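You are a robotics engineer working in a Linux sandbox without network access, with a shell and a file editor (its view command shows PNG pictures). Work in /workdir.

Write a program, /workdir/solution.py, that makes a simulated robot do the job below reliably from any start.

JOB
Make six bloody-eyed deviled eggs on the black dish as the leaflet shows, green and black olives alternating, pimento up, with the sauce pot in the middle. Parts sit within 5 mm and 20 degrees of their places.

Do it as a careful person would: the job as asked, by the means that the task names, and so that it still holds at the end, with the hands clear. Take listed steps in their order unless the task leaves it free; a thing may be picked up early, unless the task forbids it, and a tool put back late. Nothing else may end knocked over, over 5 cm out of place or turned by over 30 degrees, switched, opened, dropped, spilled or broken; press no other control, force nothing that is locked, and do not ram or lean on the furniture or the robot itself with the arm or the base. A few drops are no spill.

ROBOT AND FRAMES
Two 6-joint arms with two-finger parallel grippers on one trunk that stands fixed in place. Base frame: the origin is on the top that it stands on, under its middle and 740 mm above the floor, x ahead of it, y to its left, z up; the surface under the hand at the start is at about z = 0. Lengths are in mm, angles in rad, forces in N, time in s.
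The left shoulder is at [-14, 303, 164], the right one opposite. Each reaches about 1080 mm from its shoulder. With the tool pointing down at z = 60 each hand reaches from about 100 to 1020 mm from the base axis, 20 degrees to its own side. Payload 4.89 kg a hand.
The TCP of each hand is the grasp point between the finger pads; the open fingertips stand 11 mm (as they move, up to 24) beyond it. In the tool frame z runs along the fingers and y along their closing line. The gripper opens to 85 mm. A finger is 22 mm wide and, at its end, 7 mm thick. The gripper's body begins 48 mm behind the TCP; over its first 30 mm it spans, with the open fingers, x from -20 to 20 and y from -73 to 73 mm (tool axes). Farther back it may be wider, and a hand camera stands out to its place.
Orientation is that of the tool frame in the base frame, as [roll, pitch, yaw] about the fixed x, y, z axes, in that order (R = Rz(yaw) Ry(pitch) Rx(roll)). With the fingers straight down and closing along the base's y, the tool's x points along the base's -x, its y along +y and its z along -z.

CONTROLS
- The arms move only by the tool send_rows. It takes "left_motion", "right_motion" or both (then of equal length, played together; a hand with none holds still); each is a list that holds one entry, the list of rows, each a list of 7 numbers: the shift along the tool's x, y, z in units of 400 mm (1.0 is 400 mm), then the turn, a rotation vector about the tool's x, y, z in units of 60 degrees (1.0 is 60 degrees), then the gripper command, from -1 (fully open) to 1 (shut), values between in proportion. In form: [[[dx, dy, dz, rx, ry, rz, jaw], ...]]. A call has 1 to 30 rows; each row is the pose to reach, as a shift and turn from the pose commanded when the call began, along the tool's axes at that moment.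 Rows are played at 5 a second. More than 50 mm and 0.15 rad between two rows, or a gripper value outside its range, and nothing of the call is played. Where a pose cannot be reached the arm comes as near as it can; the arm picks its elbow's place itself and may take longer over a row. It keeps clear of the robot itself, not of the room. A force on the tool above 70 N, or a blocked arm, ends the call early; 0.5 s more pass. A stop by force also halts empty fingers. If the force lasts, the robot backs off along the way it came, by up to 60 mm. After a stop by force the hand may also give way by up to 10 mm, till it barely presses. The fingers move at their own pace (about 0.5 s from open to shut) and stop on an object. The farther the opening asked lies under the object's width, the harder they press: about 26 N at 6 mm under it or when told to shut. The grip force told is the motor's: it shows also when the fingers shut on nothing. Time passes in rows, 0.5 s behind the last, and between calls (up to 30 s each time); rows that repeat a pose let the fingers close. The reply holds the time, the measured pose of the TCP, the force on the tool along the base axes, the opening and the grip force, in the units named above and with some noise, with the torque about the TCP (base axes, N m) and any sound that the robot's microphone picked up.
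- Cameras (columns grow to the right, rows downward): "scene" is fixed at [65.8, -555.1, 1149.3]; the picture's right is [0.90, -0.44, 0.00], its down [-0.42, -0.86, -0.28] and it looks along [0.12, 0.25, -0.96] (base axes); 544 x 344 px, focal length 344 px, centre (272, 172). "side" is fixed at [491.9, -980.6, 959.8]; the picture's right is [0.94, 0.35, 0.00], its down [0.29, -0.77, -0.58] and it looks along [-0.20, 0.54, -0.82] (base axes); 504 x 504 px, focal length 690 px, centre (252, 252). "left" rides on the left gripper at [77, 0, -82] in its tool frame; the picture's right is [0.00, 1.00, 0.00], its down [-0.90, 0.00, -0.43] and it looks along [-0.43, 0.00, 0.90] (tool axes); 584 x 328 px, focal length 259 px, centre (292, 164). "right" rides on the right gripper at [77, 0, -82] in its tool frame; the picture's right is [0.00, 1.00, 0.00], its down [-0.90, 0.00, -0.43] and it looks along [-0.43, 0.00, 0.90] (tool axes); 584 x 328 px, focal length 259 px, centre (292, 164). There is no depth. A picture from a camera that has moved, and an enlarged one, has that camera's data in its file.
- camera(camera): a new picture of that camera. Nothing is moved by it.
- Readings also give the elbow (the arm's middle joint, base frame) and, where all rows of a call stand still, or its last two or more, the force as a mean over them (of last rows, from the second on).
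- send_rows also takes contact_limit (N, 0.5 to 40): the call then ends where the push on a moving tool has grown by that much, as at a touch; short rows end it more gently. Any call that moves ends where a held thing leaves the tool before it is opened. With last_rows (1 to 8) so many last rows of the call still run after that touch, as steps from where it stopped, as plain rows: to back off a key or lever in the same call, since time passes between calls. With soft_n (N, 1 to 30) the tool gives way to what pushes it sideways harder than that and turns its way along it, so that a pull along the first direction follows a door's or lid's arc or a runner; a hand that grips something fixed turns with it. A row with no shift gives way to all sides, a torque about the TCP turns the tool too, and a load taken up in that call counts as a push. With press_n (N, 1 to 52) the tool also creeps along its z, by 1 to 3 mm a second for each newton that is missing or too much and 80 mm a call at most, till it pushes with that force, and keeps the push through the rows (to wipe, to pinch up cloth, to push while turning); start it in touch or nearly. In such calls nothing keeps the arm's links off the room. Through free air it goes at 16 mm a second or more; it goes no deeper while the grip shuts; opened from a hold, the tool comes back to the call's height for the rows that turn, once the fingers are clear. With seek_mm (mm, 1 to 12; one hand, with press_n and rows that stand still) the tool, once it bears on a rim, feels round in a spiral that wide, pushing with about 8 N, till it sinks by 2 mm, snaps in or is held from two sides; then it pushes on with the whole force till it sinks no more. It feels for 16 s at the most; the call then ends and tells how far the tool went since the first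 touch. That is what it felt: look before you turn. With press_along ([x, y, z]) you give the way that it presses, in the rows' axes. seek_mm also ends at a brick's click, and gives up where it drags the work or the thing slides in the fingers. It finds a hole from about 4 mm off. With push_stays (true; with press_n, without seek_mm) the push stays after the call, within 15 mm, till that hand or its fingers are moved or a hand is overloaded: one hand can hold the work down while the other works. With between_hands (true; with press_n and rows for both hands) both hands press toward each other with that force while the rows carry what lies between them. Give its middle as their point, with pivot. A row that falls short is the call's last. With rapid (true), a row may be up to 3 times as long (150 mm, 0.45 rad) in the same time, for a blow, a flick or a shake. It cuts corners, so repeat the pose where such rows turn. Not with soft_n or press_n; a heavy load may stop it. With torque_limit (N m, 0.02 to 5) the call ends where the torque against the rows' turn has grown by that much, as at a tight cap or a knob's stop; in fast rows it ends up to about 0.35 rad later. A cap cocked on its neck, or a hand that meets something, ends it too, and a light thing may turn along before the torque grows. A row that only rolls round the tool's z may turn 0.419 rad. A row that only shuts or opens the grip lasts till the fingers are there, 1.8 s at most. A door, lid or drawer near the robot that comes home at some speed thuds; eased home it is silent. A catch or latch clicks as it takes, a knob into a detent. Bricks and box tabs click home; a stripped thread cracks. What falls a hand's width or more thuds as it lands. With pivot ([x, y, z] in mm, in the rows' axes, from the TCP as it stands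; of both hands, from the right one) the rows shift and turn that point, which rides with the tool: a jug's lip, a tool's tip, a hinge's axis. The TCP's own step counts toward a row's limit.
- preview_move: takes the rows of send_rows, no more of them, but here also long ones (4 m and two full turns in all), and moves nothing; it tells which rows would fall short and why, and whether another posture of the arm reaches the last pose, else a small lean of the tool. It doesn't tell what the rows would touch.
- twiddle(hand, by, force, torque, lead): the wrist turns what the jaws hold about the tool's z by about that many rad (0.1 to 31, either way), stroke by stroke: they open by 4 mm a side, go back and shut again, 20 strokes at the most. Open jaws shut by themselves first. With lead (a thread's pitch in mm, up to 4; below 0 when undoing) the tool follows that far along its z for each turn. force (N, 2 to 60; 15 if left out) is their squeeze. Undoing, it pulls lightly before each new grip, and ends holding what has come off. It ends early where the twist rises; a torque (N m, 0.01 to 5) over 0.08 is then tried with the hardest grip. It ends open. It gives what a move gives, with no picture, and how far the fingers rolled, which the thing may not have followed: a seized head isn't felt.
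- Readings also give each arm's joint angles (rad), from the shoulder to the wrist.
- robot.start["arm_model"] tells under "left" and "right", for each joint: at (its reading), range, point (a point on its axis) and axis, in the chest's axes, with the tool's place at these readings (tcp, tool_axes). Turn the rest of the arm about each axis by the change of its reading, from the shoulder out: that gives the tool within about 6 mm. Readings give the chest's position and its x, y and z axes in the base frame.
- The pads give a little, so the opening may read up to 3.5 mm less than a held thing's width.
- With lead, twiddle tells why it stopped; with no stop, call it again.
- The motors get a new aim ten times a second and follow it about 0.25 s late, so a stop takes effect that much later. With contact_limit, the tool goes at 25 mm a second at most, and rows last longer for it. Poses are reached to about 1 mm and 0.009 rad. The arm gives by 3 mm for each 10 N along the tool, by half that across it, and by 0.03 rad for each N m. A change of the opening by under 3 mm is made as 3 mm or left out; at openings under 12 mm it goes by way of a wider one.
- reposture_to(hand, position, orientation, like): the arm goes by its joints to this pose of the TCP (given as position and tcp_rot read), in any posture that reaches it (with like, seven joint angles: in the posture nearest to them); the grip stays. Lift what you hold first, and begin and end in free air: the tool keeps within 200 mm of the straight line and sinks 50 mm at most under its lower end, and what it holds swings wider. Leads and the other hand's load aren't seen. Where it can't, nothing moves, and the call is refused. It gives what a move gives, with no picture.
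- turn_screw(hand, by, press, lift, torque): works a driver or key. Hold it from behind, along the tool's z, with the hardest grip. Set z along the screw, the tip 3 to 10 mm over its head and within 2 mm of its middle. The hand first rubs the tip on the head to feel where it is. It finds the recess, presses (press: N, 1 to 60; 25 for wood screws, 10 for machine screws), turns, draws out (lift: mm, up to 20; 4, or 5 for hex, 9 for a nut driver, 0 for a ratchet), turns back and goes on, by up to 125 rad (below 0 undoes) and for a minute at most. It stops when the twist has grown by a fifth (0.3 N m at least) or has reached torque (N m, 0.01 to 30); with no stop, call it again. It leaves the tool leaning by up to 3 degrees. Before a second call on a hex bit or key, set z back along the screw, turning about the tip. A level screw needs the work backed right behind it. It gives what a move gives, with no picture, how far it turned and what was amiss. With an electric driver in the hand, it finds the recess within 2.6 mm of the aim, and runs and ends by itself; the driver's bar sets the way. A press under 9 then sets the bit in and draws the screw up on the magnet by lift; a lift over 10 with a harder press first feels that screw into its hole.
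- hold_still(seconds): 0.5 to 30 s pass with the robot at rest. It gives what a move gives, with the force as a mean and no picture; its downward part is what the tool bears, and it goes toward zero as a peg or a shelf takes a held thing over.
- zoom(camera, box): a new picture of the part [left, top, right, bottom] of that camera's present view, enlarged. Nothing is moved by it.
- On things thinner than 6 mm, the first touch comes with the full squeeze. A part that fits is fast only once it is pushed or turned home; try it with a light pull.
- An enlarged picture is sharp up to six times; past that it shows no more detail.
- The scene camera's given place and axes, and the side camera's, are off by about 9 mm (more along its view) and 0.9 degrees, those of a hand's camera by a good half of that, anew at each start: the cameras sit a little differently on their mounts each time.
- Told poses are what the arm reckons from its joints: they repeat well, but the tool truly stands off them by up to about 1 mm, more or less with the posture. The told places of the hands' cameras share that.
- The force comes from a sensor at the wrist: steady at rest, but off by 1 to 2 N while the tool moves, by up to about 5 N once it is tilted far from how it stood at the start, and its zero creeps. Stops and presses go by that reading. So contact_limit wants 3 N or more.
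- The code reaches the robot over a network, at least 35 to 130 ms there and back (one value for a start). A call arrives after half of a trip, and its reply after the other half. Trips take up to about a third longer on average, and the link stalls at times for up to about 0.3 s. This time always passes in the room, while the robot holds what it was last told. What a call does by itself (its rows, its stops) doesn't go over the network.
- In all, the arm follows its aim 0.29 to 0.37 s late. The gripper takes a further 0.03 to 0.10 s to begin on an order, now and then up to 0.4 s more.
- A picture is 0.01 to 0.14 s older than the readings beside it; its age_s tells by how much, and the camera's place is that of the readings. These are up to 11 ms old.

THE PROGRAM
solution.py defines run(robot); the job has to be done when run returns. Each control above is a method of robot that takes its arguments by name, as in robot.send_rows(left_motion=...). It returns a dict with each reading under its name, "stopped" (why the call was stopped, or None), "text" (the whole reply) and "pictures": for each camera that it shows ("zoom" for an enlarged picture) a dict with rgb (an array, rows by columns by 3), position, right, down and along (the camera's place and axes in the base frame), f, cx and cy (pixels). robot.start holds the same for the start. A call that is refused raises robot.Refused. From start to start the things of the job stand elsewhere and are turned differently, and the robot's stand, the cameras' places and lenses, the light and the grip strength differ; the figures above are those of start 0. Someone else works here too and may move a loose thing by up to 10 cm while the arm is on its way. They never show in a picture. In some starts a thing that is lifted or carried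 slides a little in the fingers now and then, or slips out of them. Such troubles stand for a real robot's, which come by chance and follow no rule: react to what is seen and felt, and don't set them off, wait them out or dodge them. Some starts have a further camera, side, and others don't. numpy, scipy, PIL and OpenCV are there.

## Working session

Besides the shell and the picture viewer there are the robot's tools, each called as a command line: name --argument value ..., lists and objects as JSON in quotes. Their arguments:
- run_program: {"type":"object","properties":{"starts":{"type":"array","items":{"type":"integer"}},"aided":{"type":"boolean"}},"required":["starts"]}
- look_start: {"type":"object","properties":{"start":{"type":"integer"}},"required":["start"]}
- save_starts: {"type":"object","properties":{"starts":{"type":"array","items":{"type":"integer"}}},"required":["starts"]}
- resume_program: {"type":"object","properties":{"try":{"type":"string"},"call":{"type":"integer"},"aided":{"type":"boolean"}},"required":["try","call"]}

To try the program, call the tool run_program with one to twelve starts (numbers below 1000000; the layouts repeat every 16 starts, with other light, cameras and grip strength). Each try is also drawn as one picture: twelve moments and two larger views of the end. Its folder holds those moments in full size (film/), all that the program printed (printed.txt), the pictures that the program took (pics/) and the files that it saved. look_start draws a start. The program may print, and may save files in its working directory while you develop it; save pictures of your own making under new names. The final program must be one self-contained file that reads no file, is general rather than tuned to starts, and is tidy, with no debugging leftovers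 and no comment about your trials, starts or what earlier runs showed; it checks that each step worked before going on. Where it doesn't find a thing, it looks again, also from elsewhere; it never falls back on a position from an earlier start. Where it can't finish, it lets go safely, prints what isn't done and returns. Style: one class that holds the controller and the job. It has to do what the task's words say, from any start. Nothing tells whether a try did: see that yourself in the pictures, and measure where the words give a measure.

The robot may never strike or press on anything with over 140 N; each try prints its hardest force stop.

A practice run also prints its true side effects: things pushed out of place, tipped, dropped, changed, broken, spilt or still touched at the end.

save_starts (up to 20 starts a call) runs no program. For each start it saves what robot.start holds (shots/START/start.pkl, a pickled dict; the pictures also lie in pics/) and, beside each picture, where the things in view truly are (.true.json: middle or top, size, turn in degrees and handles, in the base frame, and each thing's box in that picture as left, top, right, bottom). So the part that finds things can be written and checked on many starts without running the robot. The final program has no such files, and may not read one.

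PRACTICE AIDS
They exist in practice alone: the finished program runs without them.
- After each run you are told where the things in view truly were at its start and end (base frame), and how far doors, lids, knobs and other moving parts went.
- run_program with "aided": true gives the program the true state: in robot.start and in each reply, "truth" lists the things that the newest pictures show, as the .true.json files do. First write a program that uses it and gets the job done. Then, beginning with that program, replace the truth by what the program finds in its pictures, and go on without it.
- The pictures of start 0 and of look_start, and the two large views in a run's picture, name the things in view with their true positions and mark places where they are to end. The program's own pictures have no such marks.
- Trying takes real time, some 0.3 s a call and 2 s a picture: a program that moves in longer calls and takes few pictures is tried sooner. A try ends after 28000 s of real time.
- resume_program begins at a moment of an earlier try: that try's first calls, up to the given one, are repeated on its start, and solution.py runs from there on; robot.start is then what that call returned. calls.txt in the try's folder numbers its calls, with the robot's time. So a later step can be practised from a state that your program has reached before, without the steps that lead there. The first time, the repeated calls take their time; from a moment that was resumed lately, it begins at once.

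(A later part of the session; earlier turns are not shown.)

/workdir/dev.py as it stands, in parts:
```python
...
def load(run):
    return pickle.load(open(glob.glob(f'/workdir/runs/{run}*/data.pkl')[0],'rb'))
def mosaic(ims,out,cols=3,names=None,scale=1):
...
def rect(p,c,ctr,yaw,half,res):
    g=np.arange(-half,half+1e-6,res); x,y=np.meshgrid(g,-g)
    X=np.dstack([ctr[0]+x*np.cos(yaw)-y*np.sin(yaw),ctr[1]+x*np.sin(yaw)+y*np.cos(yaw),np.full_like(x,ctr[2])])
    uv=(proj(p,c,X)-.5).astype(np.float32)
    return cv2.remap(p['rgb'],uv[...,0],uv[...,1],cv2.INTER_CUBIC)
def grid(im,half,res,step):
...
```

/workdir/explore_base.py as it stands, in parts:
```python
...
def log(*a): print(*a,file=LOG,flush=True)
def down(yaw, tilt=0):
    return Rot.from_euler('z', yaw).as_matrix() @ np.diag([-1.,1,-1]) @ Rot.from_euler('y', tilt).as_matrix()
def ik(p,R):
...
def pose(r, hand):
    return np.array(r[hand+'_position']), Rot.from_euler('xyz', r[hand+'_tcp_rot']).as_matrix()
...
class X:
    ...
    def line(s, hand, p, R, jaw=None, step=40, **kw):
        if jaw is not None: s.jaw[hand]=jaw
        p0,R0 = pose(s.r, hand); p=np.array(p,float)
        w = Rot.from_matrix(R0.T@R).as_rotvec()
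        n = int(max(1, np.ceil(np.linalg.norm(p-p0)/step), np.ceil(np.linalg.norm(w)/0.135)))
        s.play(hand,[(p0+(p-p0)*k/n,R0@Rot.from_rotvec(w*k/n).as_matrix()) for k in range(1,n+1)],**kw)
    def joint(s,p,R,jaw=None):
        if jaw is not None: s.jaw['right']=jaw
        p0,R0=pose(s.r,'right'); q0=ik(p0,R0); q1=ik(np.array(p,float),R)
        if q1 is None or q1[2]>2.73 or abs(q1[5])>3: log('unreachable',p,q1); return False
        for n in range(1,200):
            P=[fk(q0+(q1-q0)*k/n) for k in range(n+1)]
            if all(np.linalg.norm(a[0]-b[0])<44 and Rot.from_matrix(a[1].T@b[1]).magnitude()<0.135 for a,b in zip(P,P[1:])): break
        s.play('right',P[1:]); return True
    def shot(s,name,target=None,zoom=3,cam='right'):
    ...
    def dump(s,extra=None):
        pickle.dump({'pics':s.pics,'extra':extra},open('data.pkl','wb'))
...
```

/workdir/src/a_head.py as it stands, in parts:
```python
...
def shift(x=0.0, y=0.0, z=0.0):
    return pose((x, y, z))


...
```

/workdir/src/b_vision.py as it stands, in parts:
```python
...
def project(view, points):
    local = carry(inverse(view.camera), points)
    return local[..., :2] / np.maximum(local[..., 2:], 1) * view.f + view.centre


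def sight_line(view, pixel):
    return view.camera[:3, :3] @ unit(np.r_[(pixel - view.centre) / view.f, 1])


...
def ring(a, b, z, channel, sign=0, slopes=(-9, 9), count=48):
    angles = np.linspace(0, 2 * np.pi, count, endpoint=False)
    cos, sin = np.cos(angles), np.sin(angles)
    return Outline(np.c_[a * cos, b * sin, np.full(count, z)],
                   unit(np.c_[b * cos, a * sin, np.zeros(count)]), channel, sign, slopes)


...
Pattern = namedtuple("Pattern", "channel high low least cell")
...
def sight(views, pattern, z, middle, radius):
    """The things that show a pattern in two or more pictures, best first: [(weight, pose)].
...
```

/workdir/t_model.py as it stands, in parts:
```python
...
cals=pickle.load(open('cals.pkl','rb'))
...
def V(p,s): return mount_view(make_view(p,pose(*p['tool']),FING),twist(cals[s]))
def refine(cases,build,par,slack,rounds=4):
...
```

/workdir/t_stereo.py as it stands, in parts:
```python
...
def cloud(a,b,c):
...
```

View /workdir/view/a.png

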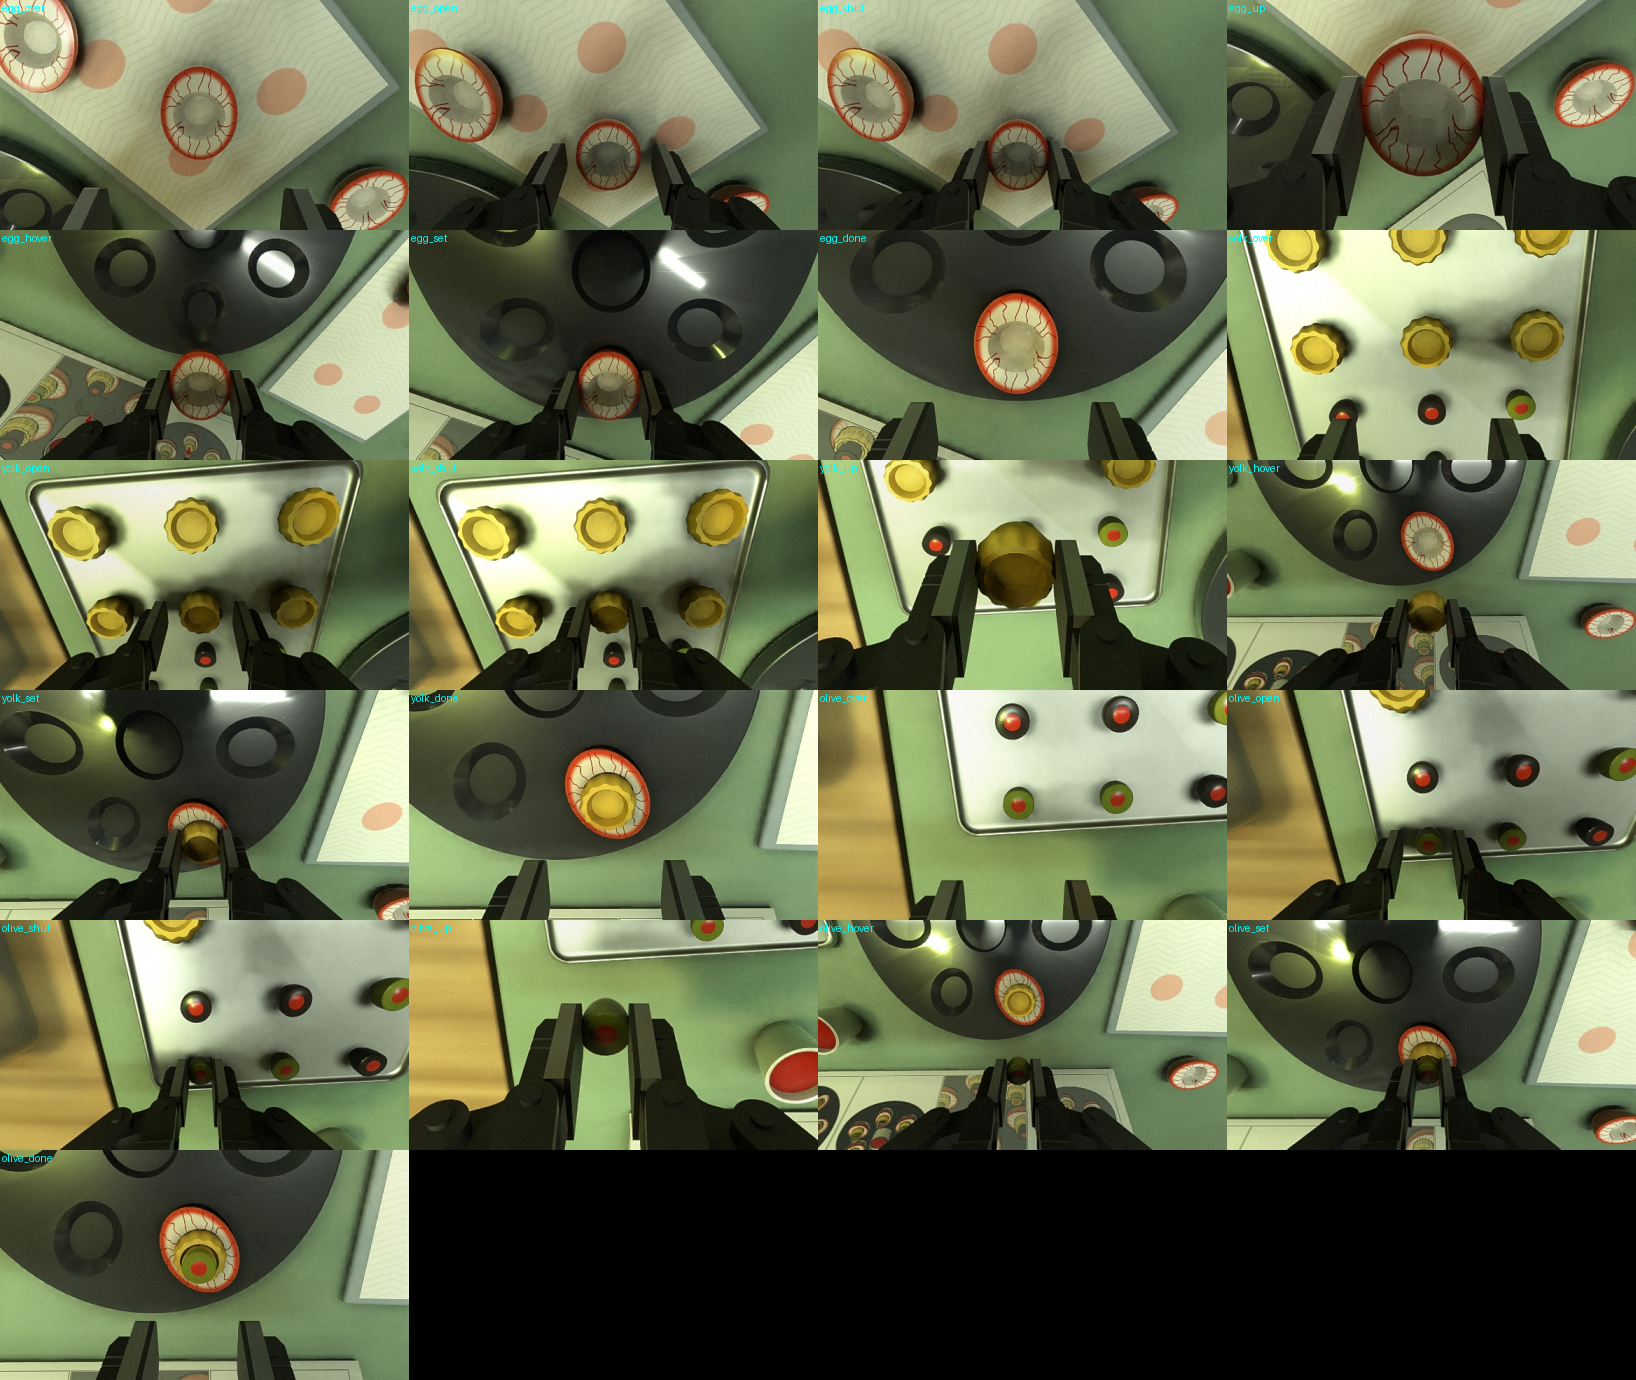

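View /workdir/view/b.png

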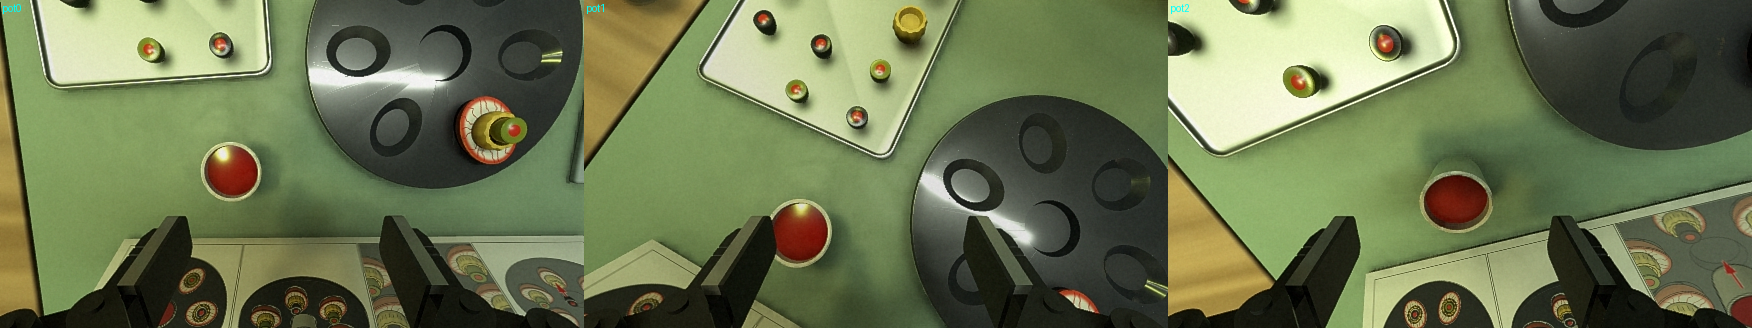

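```bash
cd /workdir && cat > t_pot.py <<'E'
from t_model import *
d=load('008_start0')['pics']
vs=[V(d[k],0) for k in ('pot0','pot1','pot2')]
F=sight(vs,Pattern('crimson',[(6,6),(14,14)],[(27,27)],0.12,2),32,(470,-450),120); print([(w,T[:3,3]) for w,T in F])
T=F[0][1]
# radial profiles
from dev import rect,grid
ims=[]
for k in ('pot0','pot1','pot2'):
  for z in (T[2,3],):
    ims.append(grid(rect(d[k],cals[0],np.r_[T[:2,3],z],0,45,.2),45,.2,5))
mosaic(ims,'view/a.png',3)
p=refine([dict(views=vs,T=T)],lambda p:[ring(p[0],p[0],p[1],'red',-1),ring(p[2],p[2],0,'light',-1)],[19,-2,22],[5,5,5,.001,.001,.01])
c=dict(views=vs,T=T); refine([c],lambda p:[ring(p[0],p[0],p[1],'red',-1),ring(p[2],p[2],0,'light',-1)],p,[5,5,5,.001,.001,.01]); print(c['fit'][:3,3])
E
python3 t_pot.py
```

```text
[(np.float32(1.8000001), array([ 466.84, -472.93,   27.46]))]
 par [19.23 -0.86 22.82] 
 score [0.8 0.8 0.8 0.8] dev mean [-2.62 -0.56  9.19 -0.   -0.   -0.  ] std [0. 0. 0. 0. 0. 0.] max [2.62 0.56 9.19 0.   0.   0.  ]
 par [19.48 -0.14 22.94] 
 score [0.82 0.82 0.82 0.82] dev mean [-2.34 -0.74  8.55 -0.   -0.    0.  ] std [0. 0. 0. 0. 0. 0.] max [2.34 0.74 8.55 0.   0.   0.  ]
[ 464.5  -473.67   36.01]
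```

View /workdir/view/a.png

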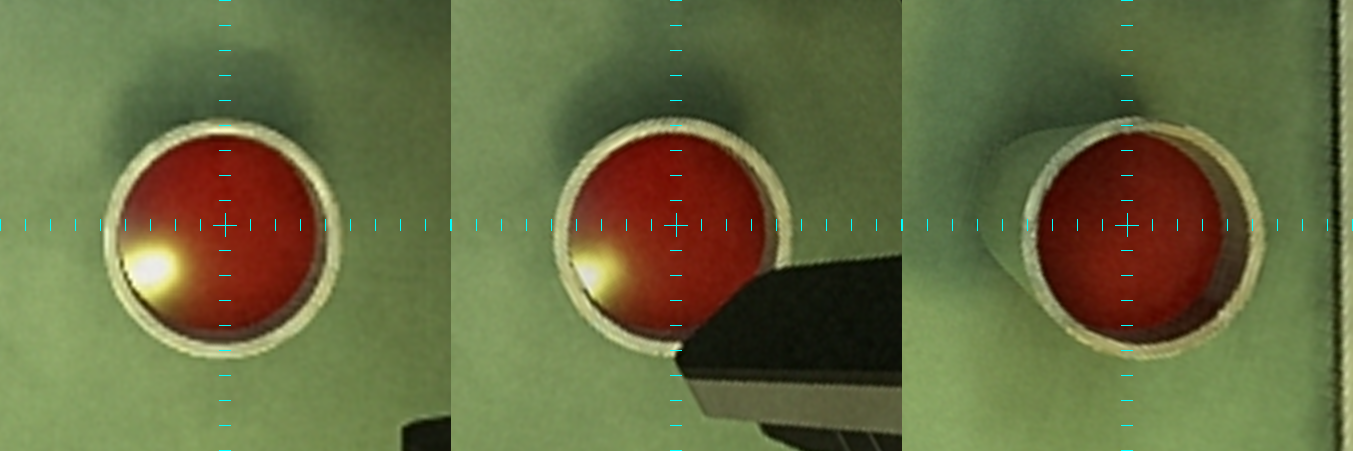

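```bash
cd /workdir && python3 - <<'E'
import json,glob
seen=set()
for f in sorted(glob.glob('shots/*/pics/*.true.json')+glob.glob('runs/*/pics/*.true.json')):
    d=json.load(open(f))
    L=d if isinstance(d,list) else d.get('things',d)
    for t in L:
        if isinstance(t,dict) and ('pot' in t['name'] or 'sauce' in t['name']):
            print(f,t)
E
cat > t_pot.py <<'E'
from t_model import *
d=load('008_start0')['pics']
vs=[V(d[k],0) for k in ('pot0','pot1','pot2','olive_up')]
B=lambda p:[ring(p[0],p[0],p[1],'red',-1,(-9,-.05)),ring(p[2],p[2],0,'light',-1),ring(p[3],p[3],0,'light',1)]
c=dict(views=vs,T=shift(464.5,-473.7,36)); p=refine([c],B,[19,-6,23,20],[5,5,5,.001,.001,.01],8); print(c['fit'][:3,3])
E
python3 t_pot.py
cat explore_base.py > solution.py; cat >> solution.py <<'E'
def tip(o):
    s=(o/2-5.2)/57.15; return 24-57.15*(1-np.sqrt(1-s*s))
def jaw(o): return 1-2*o/85
def run(robot):
    x=X(robot)
    things=robot.start['truth']
    p,R=pose(x.r,'left')
    x.line('left',[p[0]-30,p[1],380],R,settle=0); x.line('left',[400,520,420],R,settle=0)
    p,R=pose(x.r,'right'); x.line('right',[p[0],p[1],350],R,settle=0)
    def test(name,src,yaw,width,depth):
        R=down(yaw); up=np.array([0,0,1.]); off=(tip(width)-depth)*up
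        p,R0=pose(x.r,'right'); x.line('right',[p[0],p[1],130],R0)
        x.joint(np.r_[src[:2],130],R,jaw=jaw(width+16))
        x.line('right',src+off+18*up,R)
        x.line('right',src+off,R,step=4,contact_limit=4)
        for u in (0,1,2,3,4,6,9,14,width):
            x.line('right',src+off,R,jaw=jaw(width-u),settle=4); a=(x.r['right_opening'],x.r['right_grasp_force'])
            x.line('right',src+off+25*up,R); b=(x.r['right_opening'],x.r['right_grasp_force'])
            x.shot(name+'%d'%u,src+25*up,2.5)
            x.line('right',src+off,R,step=3,contact_limit=4)
            log('GRIP',name,u,a,b,x.r['right_position'][2]-(src+off)[2])
            x.line('right',pose(x.r,'right')[0],R,jaw=jaw(width+12),settle=2)
        x.line('right',src+off+60*up,R); x.shot(name+'_after',src,3)
    top=lambda t: np.r_[t['centre'][:2],t['foot_top_z'][1]]
    pick=lambda n: max((t for t in things if n in t['name'] and t['centre'][0]<420),key=lambda t:t['centre'][0])
    e=pick('egg half'); test('egg',top(e),(np.radians(e['yaw'])+np.pi/2)%np.pi-np.pi/2,42,10)
    test('yolk',top(pick('yolk')),0,29,9)
    test('olive',top(pick('black')),0,18,6.5)
    test('pot',np.array([464.5,-473.7,36]),0,46,14)
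    x.dump(things)
E
```

```text
 par [19.58 -6.24 22.97 19.91] 
 score [0.95 0.95 0.95 0.95] dev mean [ 0.03 -0.07 -0.15 -0.   -0.    0.  ] std [0. 0. 0. 0. 0. 0.] max [0.03 0.07 0.15 0.   0.   0.  ]
[ 464.53 -473.77   35.85]
```

run_program --starts '[0]' --aided true

```text
start 0: the program ran to its end; ended at 294 s after 208 calls; force stops 0; side effects: none; picture: runs/009_start0/film.png
truly, at the start (base frame, mm): deviled egg dish middle [373.0, -308.0, 8.0], turned -91.0 degrees; yolk ball middle [215.0, -488.0, 15.0], turned -86.0 degrees; green olive middle [321.0, -487.0, 11.0], turned -86.0 degrees; dyed egg half middle [100.0, -88.0, 10.0], turned 77.0 degrees; yolk ball middle [219.0, -550.0, 15.0], turned -86.0 degrees; black olive middle [325.0, -543.0, 11.0], turned -86.0 degrees; dyed egg half middle [232.0, -134.0, 19.0], turned 114.0 degrees; yolk ball middle [223.0, -612.0, 15.0], turned -86.0 degrees; green olive middle [375.0, -596.0, 11.0], turned -86.0 degrees; dyed egg half middle [319.0, -127.0, 19.0], turned 124.0 degrees; yolk ball middle [273.0, -484.0, 15.0], turned -86.0 degrees; black olive middle [329.0, -599.0, 11.0], turned -86.0 degrees; dyed egg half middle [528.0, -71.0, 10.0], turned -88.0 degrees; yolk ball middle [277.0, -546.0, 15.0], turned -86.0 degrees; green olive middle [371.0, -540.0, 11.0], turned -86.0 degrees; dyed egg half middle [406.0, -99.0, 19.0], turned 134.0 degrees
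truly, at the end (base frame, mm): deviled egg dish middle [373.0, -308.0, 8.0], turned -91.0 degrees; yolk ball middle [215.0, -488.0, 15.0], turned -86.0 degrees; green olive middle [321.0, -487.0, 11.0], turned -86.0 degrees; dyed egg half middle [100.0, -88.0, 10.0], turned 77.0 degrees; yolk ball middle [219.0, -550.0, 15.0], turned -86.0 degrees; black olive middle [325.0, -543.0, 11.0], turned -86.0 degrees; dyed egg half middle [232.0, -134.0, 19.0], turned 114.0 degrees; yolk ball middle [223.0, -612.0, 15.0], turned -86.0 degrees; green olive middle [375.0, -596.0, 11.0], turned -86.0 degrees; dyed egg half middle [319.0, -127.0, 19.0], turned 124.0 degrees; yolk ball middle [273.0, -484.0, 15.0], turned -86.0 degrees; black olive middle [329.0, -599.0, 11.0], turned -81.0 degrees; dyed egg half middle [528.0, -71.0, 10.0], turned -88.0 degrees; yolk ball middle [277.0, -547.0, 15.0], turned -84.0 degrees; green olive middle [371.0, -540.0, 11.0], turned -86.0 degrees; dyed egg half middle [407.0, -99.0, 19.0], turned 135.0 degrees
```

```bash
cd /workdir && grep GRIP runs/009_start0/log.txt; python3 - <<'E'
from dev import *
d=load('009_start0')['pics']
k=[n for n in d if n in ('egg2','egg42','egg_after','yolk2','yolk29','yolk_after','olive2','olive18','olive_after','pot2','pot46','pot_after')]
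mosaic([d[n]['rgb'] for n in k],'view/a.png',3,k,0.8)
E
```

```text
GRIP egg 0 (42.0, 0.1) (42.0, 0.0) 0.327486401294415
GRIP egg 1 (41.6, 0.8) (41.6, 1.0) 0.02748640129441071
GRIP egg 2 (41.6, 2.0) (41.6, 2.7) 0.02748640129441071
GRIP egg 3 (41.2, 4.3) (41.2, 4.0) 0.4274864012944164
GRIP egg 4 (41.2, 7.4) (40.8, 7.7) 0.12748640129441213
GRIP egg 6 (40.4, 14.3) (40.4, 14.4) 0.12748640129441213
GRIP egg 9 (40.0, 24.2) (40.0, 23.8) 0.7274864012944136
GRIP egg 14 (40.0, 25.8) (40.0, 25.5) 1.0274864012944107
GRIP egg 42 (40.0, 25.0) (40.0, 25.4) 1.327486401294415
GRIP yolk 0 (28.9, 0.1) (28.9, 0.1) -0.5382301548824984
GRIP yolk 1 (28.3, 0.9) (28.3, 1.1) -0.6382301548824998
GRIP yolk 2 (27.9, 3.0) (27.9, 3.1) 0.16176984511749737
GRIP yolk 3 (27.9, 4.8) (27.9, 4.6) 0.3617698451175002
GRIP yolk 4 (27.6, 9.9) (27.6, 9.8) 0.3617698451175002
GRIP yolk 6 (27.6, 15.6) (27.6, 15.6) 0.2617698451174988
GRIP yolk 9 (27.2, 24.6) (27.2, 25.3) 0.561769845117496
GRIP yolk 14 (27.2, 25.9) (27.2, 25.5) 0.46176984511750163
GRIP yolk 29 (27.2, 25.5) (27.2, 25.3) 0.7617698451174988
GRIP olive 0 (17.9, 0.1) (17.9, 0.1) 3.826474153205858
GRIP olive 1 (17.9, 0.7) (17.9, 1.5) 0.5264741532058537
GRIP olive 2 (17.6, 3.8) (17.6, 3.9) 0.5264741532058537
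GRIP olive 3 (17.6, 8.5) (17.6, 9.2) 0.42647415320585225
GRIP olive 4 (17.6, 9.4) (17.6, 10.0) 0.9264741532058522
GRIP olive 6 (17.2, 15.2) (17.2, 15.1) 0.6264741532058551
GRIP olive 9 (17.2, 19.2) (17.2, 19.2) 0.7264741532058565
GRIP olive 14 (17.2, 26.2) (17.2, 25.8) 0.8264741532058579
GRIP olive 18 (17.2, 26.1) (17.2, 25.6) 0.8264741532058579
GRIP pot 0 (45.6, 0.0) (45.6, 0.0) -0.057296931443751475
GRIP pot 1 (44.9, 0.0) (44.9, 0.1) -0.45729693144375005
GRIP pot 2 (44.9, 0.0) (44.9, 0.0) 13.742703068556246
GRIP pot 3 (43.9, 14.4) (43.9, 14.4) 4.4427030685562485
GRIP pot 4 (43.9, 17.6) (43.9, 17.3) 3.842703068556247
GRIP pot 6 (43.9, 17.5) (43.9, 17.9) 3.9427030685562485
GRIP pot 9 (43.9, 24.7) (37.2, 0.0) 16.44270306855625
GRIP pot 14 (36.8, 10.1) (29.2, 1.2) 17.142703068556244
GRIP pot 46 (0.0, 21.2) (0.0, 20.2) -0.5572969314437515
```

View /workdir/view/a.png

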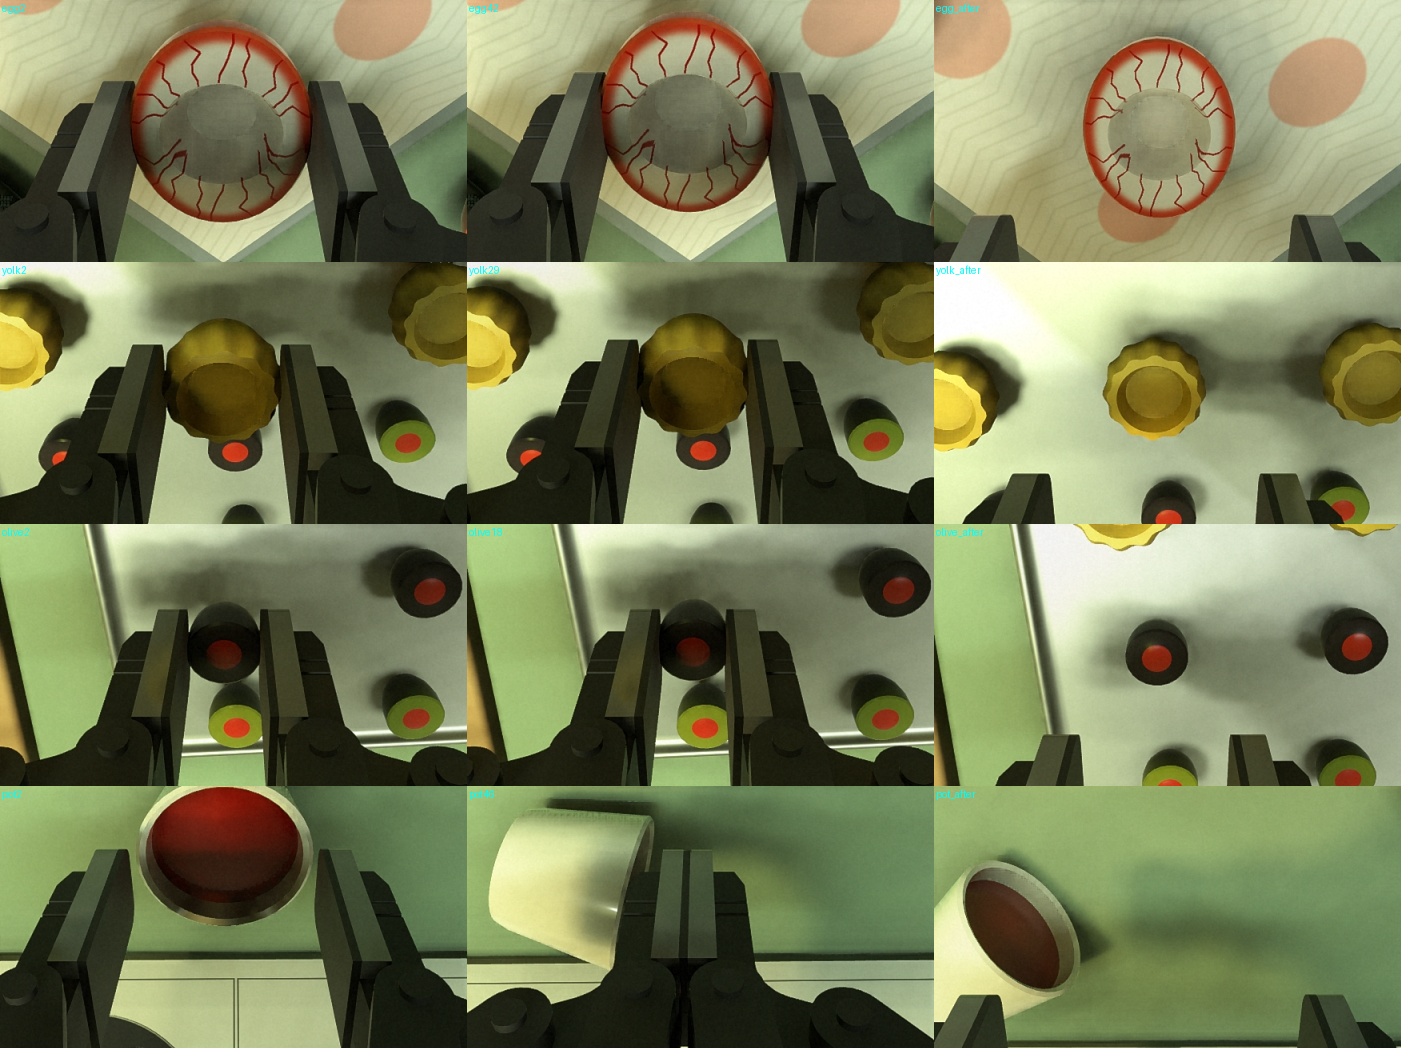

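```bash
cd /workdir && python3 - <<'E'
import json,numpy as np,glob
d=json.load(open('runs/005_start11/probe.json')); print(type(d),len(d)); print(d[:5] if isinstance(d,list) else list(d.items())[:5])
for s in range(16):
    T={}
    for f in glob.glob(f'shots/{s}/pics/*.true.json'):
        L=json.load(open(f)); L=L if isinstance(L,list) else L.get('things',L)
        for t in L: T[(t['name'],tuple(t['centre']))]=t
    e=[t['centre'] for t in T.values() if 'egg half' in t['name']]
    print(s,len(T),[tuple(int(a) for a in c) for c in e],[t['tilt'] for t in T.values() if t['tilt']])
E
grep -l probe runs/005_start11/* ; ls runs/005_start11; cat kin.py
```

```text
<class 'list'> 57
[[20, 0, -150, 250, "right hand would fall short: row 13, 14, 15, 16, 17, 18, 19, 20, 21, 22, 23, 24, 25, 26, 27, 28, 29 (row 13: the arm would meet the robot's body; short by 6.0 mm and 0.0 rad; no clear posture reaches the last pose from here)"], [20, 0, -120, 250, "right hand would fall short: row 13, 14, 15, 16, 17, 18, 19, 20, 21, 22, 23, 24, 25, 26, 27, 28, 29 (row 13: the arm would meet the robot's body; short by 6.0 mm and 0.0 rad; no clear posture reaches the last pose from here)"], [20, 0, -90, 250, "right hand would fall short: row 13, 14, 15, 16, 17, 18, 19, 20, 21, 22, 23, 24, 25, 26, 27, 28, 29 (row 13: the arm would meet the robot's body; short by 6.0 mm and 0.0 rad; no clear posture reaches the last pose from here)"], [20, 0, -60, 250, "right hand would fall short: row 13, 14, 15, 16, 17, 18, 19, 20, 21, 22, 23, 24, 25, 26, 27, 28, 29 (row 13: the arm would meet the robot's body; short by 6.0 mm and 0.0 rad; no clear posture reaches the last pose from here)"], [20, 0, -30, 250, "right hand would fall short: row 13, 14, 15, 16, 17, 18, 19, 20, 21, 22, 23, 24, 25, 26, 27, 28, 29 (row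 13: the arm would meet the robot's body; short by 6.0 mm and 0.0 rad; no clear posture reaches the last pose from here)"]]
0 16 [(100, -88, 10), (232, -134, 19), (319, -127, 19), (528, -71, 10), (406, -99, 19)] []
1 16 [(322, 109, 19), (177, -202, 10), (606, 140, 10), (157, -43, 10), (451, 105, 19)] []
2 16 [(229, 55, 19), (394, 11, 19), (325, 95, 19), (56, -116, 10), (111, -19, 10)] []
3 16 [(402, 114, 19), (93, -205, 10), (315, 141, 19), (301, -10, 19), (10, -105, 10)] []
4 16 [(92, -147, 10), (74, -224, 10), (122, -31, 10), (411, -87, 19), (302, -66, 19)] []
5 16 [(495, 149, 10), (118, -27, 10), (177, -204, 10), (114, -121, 10), (319, 145, 19)] []
6 16 [(221, -56, 19), (90, -153, 10), (336, -50, 19), (221, -154, 19), (436, -80, 19)] []
7 16 [(373, 89, 19), (157, -176, 10), (441, 203, 12), (135, 128, 10), (279, 59, 19)] [19]
8 16 [(179, 24, 10), (358, -20, 10), (85, 45, 10), (271, 200, 19), (372, 84, 19)] []
9 16 [(337, -18, 19), (348, -118, 19), (78, -79, 10), (435, -18, 19), (425, -306, 10)] []
10 16 [(223, 184, 14), (176, -155, 10), (134, -31, 10), (315, 57, 19), (385, 205, 19)] [41]
11 16 [(268, -107, 19), (370, -228, 19), (161, -210, 10), (352, -144, 19), (449, -100, 19)] []
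12 16 [(399, 44, 19), (304, 57, 19), (200, -203, 10), (323, -30, 19), (615, 17, 10)] []
13 16 [(129, -20, 10), (474, -153, 19), (70, -209, 10), (268, -107, 19), (493, 10, 10)] []
14 16 [(455, -32, 19), (79, -206, 10), (283, -22, 19), (361, -142, 19), (124, -14, 10)] []
15 16 [(364, -34, 14), (449, -434, 10), (328, -179, 19), (446, -330, 10), (177, -95, 10)] [32]
runs/005_start11/solution.py
calls.txt
film
film.png
pics
printed.txt
probe.json
solution.py
import numpy as np
from scipy.spatial.transform import Rotation as Rot
BASE=np.array([60.,-420.,164.]); L1,L2,D4,D5,D6=425.,392.,134.,100.,242.
Z=np.array([0,0,1.])
def down(yaw, tilt=0):
    return Rot.from_euler('z', yaw).as_matrix() @ np.diag([-1.,1,-1]) @ Rot.from_euler('y', tilt).as_matrix()
def ik(p,R):
    x,z=R[:,0],R[:,2]
    W=np.asarray(p)-D6*z-BASE; r=np.hypot(W[0],W[1])
    if r<D4+1: return None
    q1=np.arctan2(W[1],W[0])-np.arcsin(D4/r)
    u=np.array([np.cos(q1),np.sin(q1),0]); v=np.array([-u[1],u[0],0])
    d=np.cross(z,v); d/=np.linalg.norm(d)
    P=W-D5*d; a,b=P@u,P[2]
    c=(a*a+b*b-L1*L1-L2*L2)/(2*L1*L2)
    if abs(c)>1: return None
    q4=np.arccos(c); q2=np.arctan2(a,b)-np.arctan2(L2*np.sin(q4),L1+L2*c)
    q5=q2+q4+np.pi/2-np.arctan2(d@u,d[2])
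    q6=np.arccos(z@v); q7=np.arctan2(x@np.cross(z,-d),-x@d)
    return np.array([q1,q2,0,q4,q5,q6,q7])
if __name__=='__main__':
    import pickle
    for s in range(0,16,3):
        d=pickle.load(open(f'shots/{s}/start.pkl','rb'))
        print(np.round(ik(d['right_position'],Rot.from_euler('xyz',d['right_tcp_rot']).as_matrix())-d['right_joint angles'],3))
    print(np.round(ik([319,-644.2,65.8],down(0,-0.634)),3))grep: runs/005_start11/film: Is a directory
grep: runs/005_start11/pics: Is a directory
```

```bash
cd /workdir && python3 - <<'E'
from t_model import *
ims=[]
for s in (0,3,6):
    d=load('007_start%d'%s)['pics']
    for k in ('s3a','s4a','s5a'):
        v=V(d[k],s); im=np.clip(v.rgb*1.6,0,255).astype(np.uint8).copy()
        for z in (0,85):
            for x in range(-150,101,50):
                for y in (-50,0,50):
                    u=project(v,np.array([x,y,z],float)); cv2.circle(im,tuple(np.round(u).astype(int)),1,(255,0,0) if z==0 else (0,255,255),-1)
        ims.append(im)
mosaic(ims,'view/a.png',3)
E
```

```text
(no output)
```

View /workdir/view/a.png

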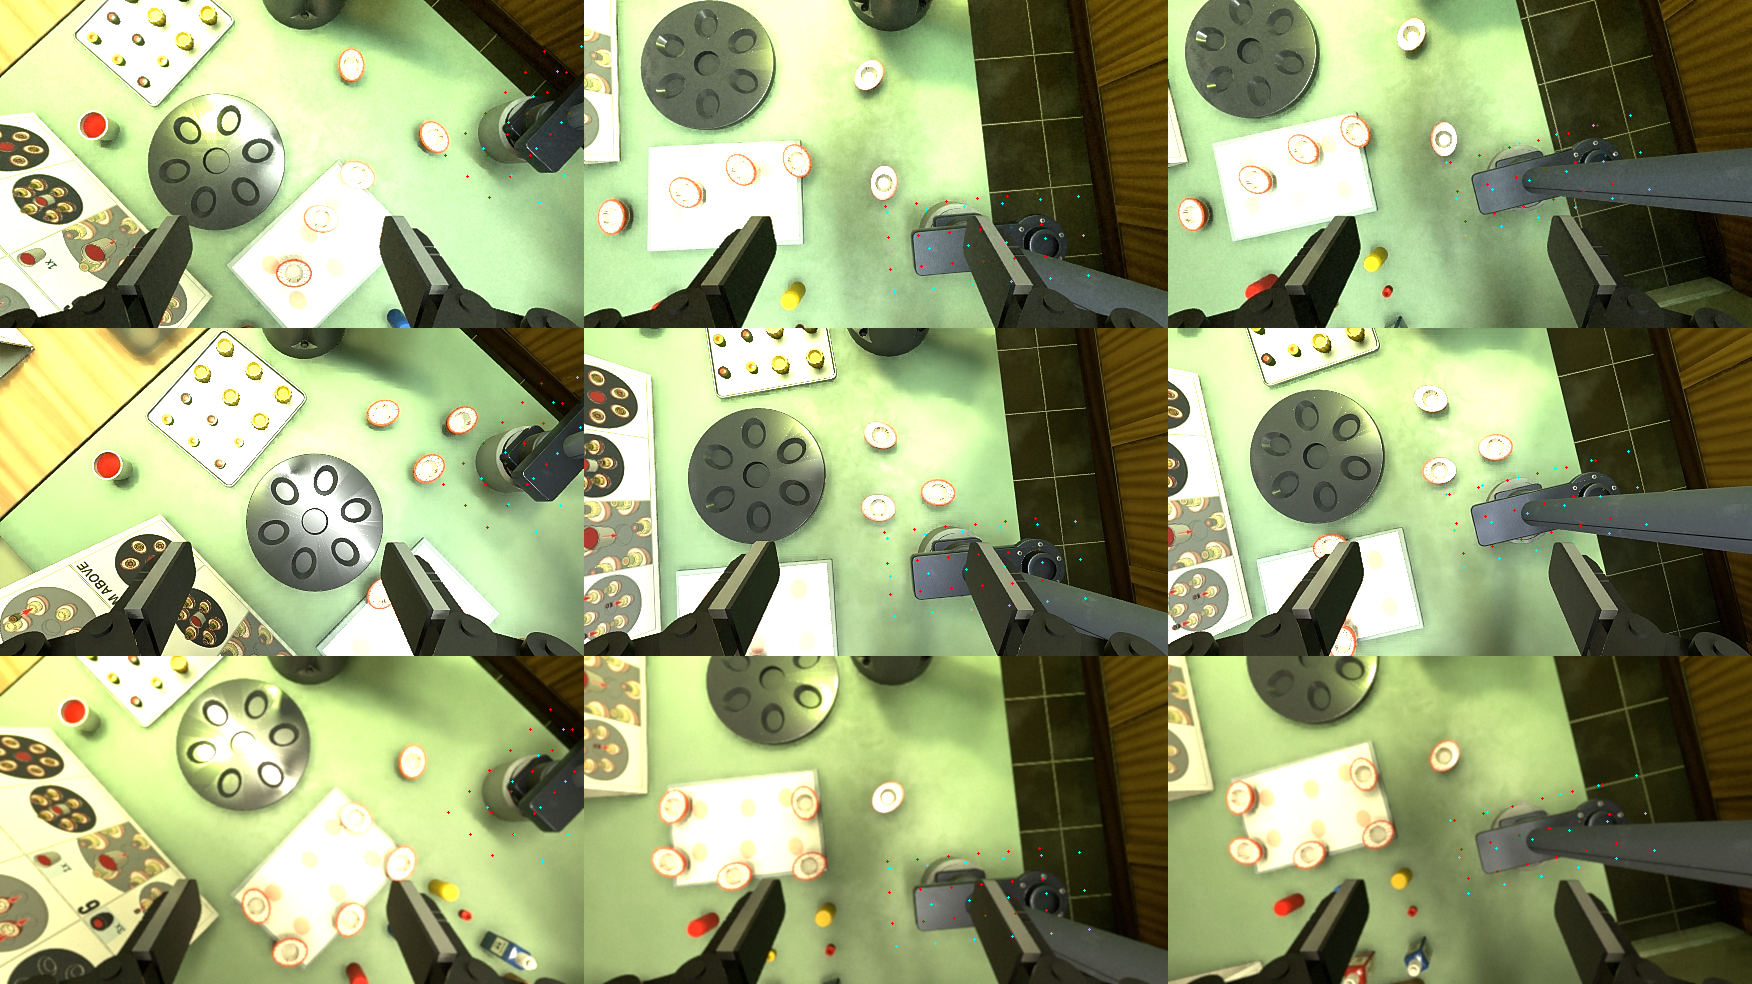

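```bash
cd /workdir && python3 - <<'E'
src=open('t_stereo.py').read().split('ims=[]')[0]; exec(src)
P=[]
for s in range(8):
    d=load('007_start%d'%s)['pics']
    for k in (3,4,5): P.append(cloud(d['s%da'%k],d['s%db'%k],cals[s]))
P=np.vstack(P); P=P[(np.abs(P[:,1])<90)&(P[:,0]>-250)&(P[:,0]<90)&(P[:,2]>10)&(P[:,2]<450)]
def hist(a,b,ra,rb):
    H=np.histogram2d(P[:,b],P[:,a],bins=(np.arange(*rb,2),np.arange(*ra,2)))[0]
    im=np.dstack([np.clip(np.log1p(H)*70,0,255).astype(np.uint8)]*3); im=cv2.resize(im,None,fx=3,fy=3,interpolation=0)
    for v in range(-300,500,50):
        if ra[0]<v<ra[1]-2: im[::5,int((v-ra[0])*1.5)]=(255,0,0) if v else (0,255,0)
        if rb[0]<v<rb[1]-2: im[int((v-rb[0])*1.5),::5]=(255,0,0) if v else (0,255,0)
    return im[::-1]
mosaic([hist(0,2,(-250,90),(-10,450)),hist(1,2,(-90,90),(-10,450)),hist(0,1,(-250,90),(-90,90))],'view/a.png',3)
import json,re
from explore_base import ik,down
for z,l,y,r,t in json.load(open('runs/005_start11/probe.json')):
    print((z,l,y,r),end=' ')
E
sed -n '/^def run/,$p' runs/005_start11/solution.py
```

```text
(20, 0, -150, 250) (20, 0, -120, 250) (20, 0, -90, 250) (20, 0, -60, 250) (20, 0, -30, 250) (20, 0, 0, 250) (20, 0, 30, 250) (20, 0, 60, 250) (20, 0, 90, 250) (20, 0, 120, 250) (20, 0, 150, 290) (20, 10, -90, 240) (20, 10, -60, 210) (20, 10, -30, 200) (20, 10, 0, 200) (20, 10, 30, 210) (20, 10, 60, 230) (20, 10, 90, 250) (20, 20, -90, 220) (20, 20, -60, 200) (20, 20, -30, 180) (20, 20, 0, 150) (20, 20, 30, 170) (20, 20, 60, 200) (20, 20, 90, 240) (20, 30, -90, 210) (20, 30, -60, 190) (20, 30, -30, 150) (20, 30, 0, 110) (20, 30, 30, 130) (20, 30, 60, 170) (20, 30, 90, 230) (20, 40, -90, 200) (20, 40, -60, 170) (20, 40, -30, 120) (20, 40, 0, 90) (20, 40, 30, 100) (20, 40, 60, 140) (20, 40, 90, 220) (20, -10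, -150, 210) (20, -10, -120, 230) (20, -10, -90, 250) (20, -10, 90, 240) (20, -10, 120, 210) (20, -10, 150, 300) (20, -20, -150, 170) (20, -20, -120, 200) (20, -20, -90, 240) (20, -20, 90, 220) (20, -20, 120, 170) (20, -20, 150, 310) (20, -30, -150, 130) (20, -30, -120, 170) (20, -30, -90, 230) (20, -30, 90, 190) (20, -30, 120, 170) (20, -30, 150, 320) def run(robot):
    x = X(robot)
    x.move('left',[400,300,350],down(0))
    x.move('right',[430,-420,200],down(0,0))
    p0,R0=pose(x.r,'right')
    out=[]
    for z in (20,):
      for tilt in (0,10,20,30,40,-10,-20,-30):
        for yaw in range(-180,180,30):
            if tilt<0: 
                if abs(yaw)<90: continue
            elif tilt>0 and abs(yaw)>90: continue
            R=down(np.radians(yaw),np.radians(tilt))
            w=Rot.from_matrix(R0.T@R).as_rotvec()
            if yaw==-180: continue
            rs=list(range(370,89,-10))
            rows=[[*(R0.T@(np.array([60+r,-420,z])-p0)/400),*(w/(np.pi/3)),-0.2] for r in rs]
            rows=[[float(a) for a in r] for r in rows]
            t=time.time()
            r=robot.preview_move(right_motion=[rows])
            m=re.search(r'\(row (\d+)',r['text'])
            rr=rs[int(m.group(1))-1] if m else None
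            print(z,tilt,yaw,rr,round(time.time()-t,1),r['text'][r['text'].find('('):][:200])
            out.append((z,tilt,yaw,rr,r['text']))
    json.dump(out,open('probe.json','w'))
    print('.'*3000)
```

View /workdir/view/a.png

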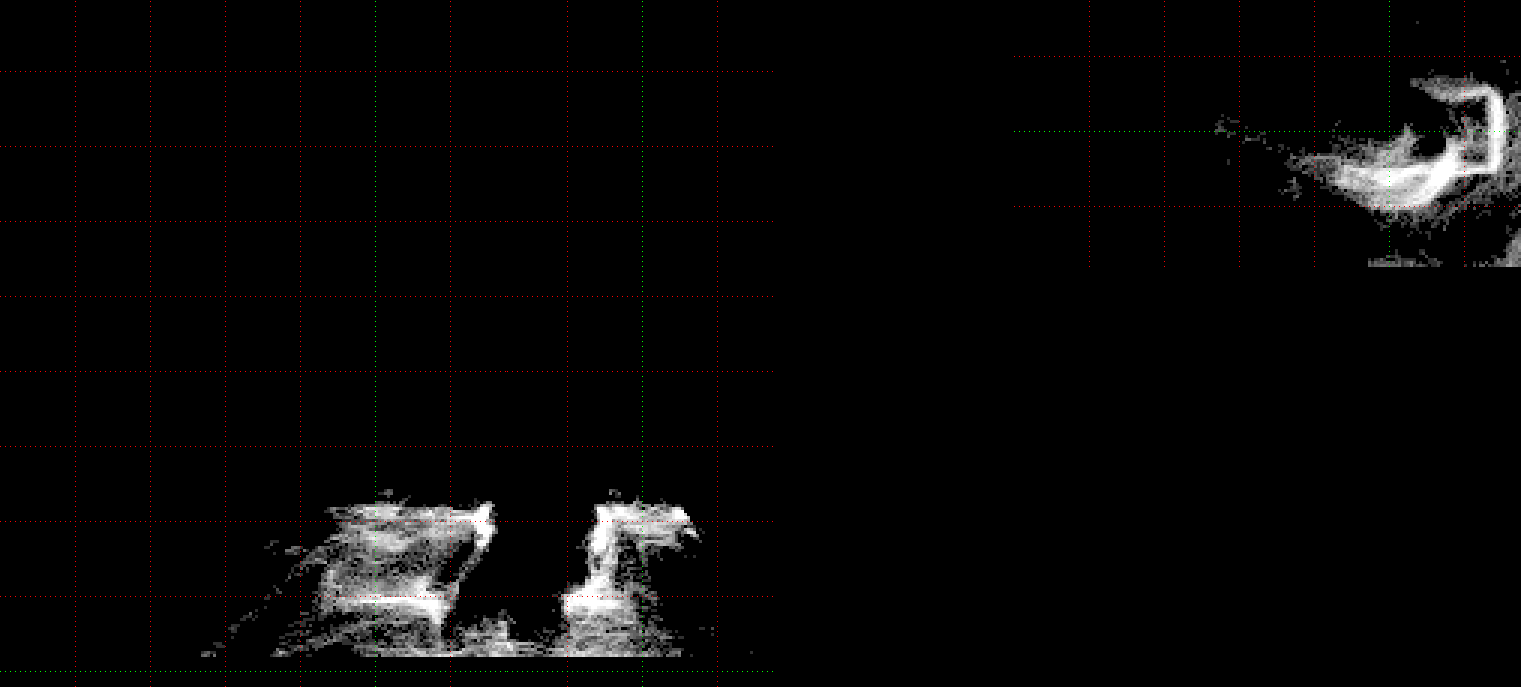

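```bash
cd /workdir && python3 - <<'E'
from t_model import *
d=load('007_start3')['pics']; v=V(d['s5a'],3)
def hit(px):
    r=sight_line(v,np.array(px,float)); o=v.camera[:3,3]; t=-o[1]/r[1]; return o+t*r,t
for a,b in (((1535-1168,497-328),(1535-1168,528-328)),((1650-1168,490-328),(1650-1168,532-328)),((1750-1168,485-328),(1750-1168,538-328))):
    p,t=hit((np.array(a)+b)/2); ang=np.arccos(sight_line(v,np.array(a,float))@sight_line(v,np.array(b,float)))
    print(p,ang*t/2)
print(v.camera[:3,3])
import json
from explore_base import ik,down
for z,l,y,r,t in json.load(open('runs/005_start11/probe.json')):
    q=ik([60+r+10,-420,z],down(np.radians(y),np.radians(l))); print((l,y,r+10,*np.round(q[[2,3,4,5]],2).tolist()),end=' ')
E
```

```text
[-7.02  0.   97.88] 19.68737105573377
[-53.31   0.   239.7 ] 15.394923824627398
[-66.72   0.   294.3 ] 13.90380293996648
[ 78.61 -42.94 432.59]
(0, -150, 260, 2.76, 2.49, 1.57, 2.08) (0, -120, 260, 2.76, 2.49, 1.57, 1.55) (0, -90, 260, 2.76, 2.49, 1.57, 1.03) (0, -60, 260, 2.76, 2.49, 1.57, 0.51) (0, -30, 260, 2.76, 2.49, 1.57, -0.02) (0, 0, 260, 2.76, 2.49, 1.57, -0.54) (0, 30, 260, 2.76, 2.49, 1.57, -1.07) (0, 60, 260, 2.76, 2.49, 1.57, -1.59) (0, 90, 260, 2.76, 2.49, 1.57, -2.11) (0, 120, 260, 2.76, 2.49, 1.57, -2.64) (0, 150, 300, 2.67, 2.54, 1.57, -3.08) (10, -90, 250, 2.76, 2.3, 1.44, 0.84) (10, -60, 220, 2.77, 2.19, 1.52, 0.31) (10, -30, 210, 2.77, 2.19, 1.59, -0.13) (10, 0, 210, 2.76, 2.25, 1.66, -0.55) (10, 30, 220, 2.76, 2.35, 1.72, -0.98) (10, 60, 240, 2.76, 2.48, 1.74, -1.44) (10, 90, 260, 2.77, 2.63, 1.73, -1.95) (20, -90, 230, 2.77, 2.08, 1.36, 0.62) (20, -60, 210, 2.72, 2.04, 1.49, 0.22) (20, -30, 190, 2.71, 2.05, 1.63, -0.15) (20, 0, 160, 2.77, 2.06, 1.76, -0.56) (20, 30, 180, 2.76, 2.21, 1.85, -0.88) (20, 60, 210, 2.77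, 2.43, 1.91, -1.29) (20, 90, 250, 2.79, 2.73, 1.91, -1.8) (30, -90, 220, 2.74, 1.94, 1.33, 0.45) (30, -60, 200, 2.66, 1.92, 1.49, 0.15) (30, -30, 160, 2.68, 1.92, 1.68, -0.19) (30, 0, 120, 2.77, 1.94, 1.85, -0.53) (30, 30, 140, 2.76, 2.09, 1.95, -0.77) (30, 60, 180, 2.77, 2.35, 2.05, -1.12) (30, 90, 240, 2.79, 2.78, 2.09, -1.63) (40, -90, 210, 2.71, 1.83, 1.32, 0.31) (40, -60, 180, 2.63, 1.81, 1.52, 0.07) (40, -30, 130, 2.67, 1.82, 1.74, -0.21) (40, 0, 100, 2.73, 1.88, 1.91, -0.44) (40, 30, 110, 2.75, 1.99, 2.03, -0.63) (40, 60, 150, 2.76, 2.23, 2.16, -0.92) (40, 90, 230, 2.78, 2.77, 2.27, -1.45) (-10, -150, 220, 2.76, 2.35, 1.72, 2.16) (-10, -120, 240, 2.76, 2.48, 1.74, 1.7) (-10, -90, 260, 2.77, 2.63, 1.73, 1.19) (-10, 90, 250, 2.76, 2.3, 1.44, -2.3) (-10, 120, 220, 2.77, 2.19, 1.52, -2.83) (-10, 150, 310, 2.53, 2.32, 1.56, -3.08) (-20, -150, 180, 2.76, 2.21, 1.85, 2.26) (-20, -120, 210, 2.77, 2.43, 1.91, 1.85) (-20, -90, 250, 2.79, 2.73, 1.91, 1.34) (-20, 90, 230, 2.77, 2.08, 1.36, -2.53) (-20, 120, 180, 2.78, 1.94, 1.53, -3.03) (-20, 150, 320, 2.39, 2.12, 1.55, -3.07) (-30, -150, 140, 2.76, 2.09, 1.95, 2.37) (-30, -120, 180, 2.77, 2.35, 2.05, 2.02) (-30, -90, 240, 2.79, 2.78, 2.09, 1.51) (-30, 90, 200, 2.77, 1.86, 1.37, -2.78) (-30, 120, 180, 2.7, 1.89, 1.52, -3.05) (-30, 150, 330, 2.26, 1.93, 1.53, -3.08) 
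```

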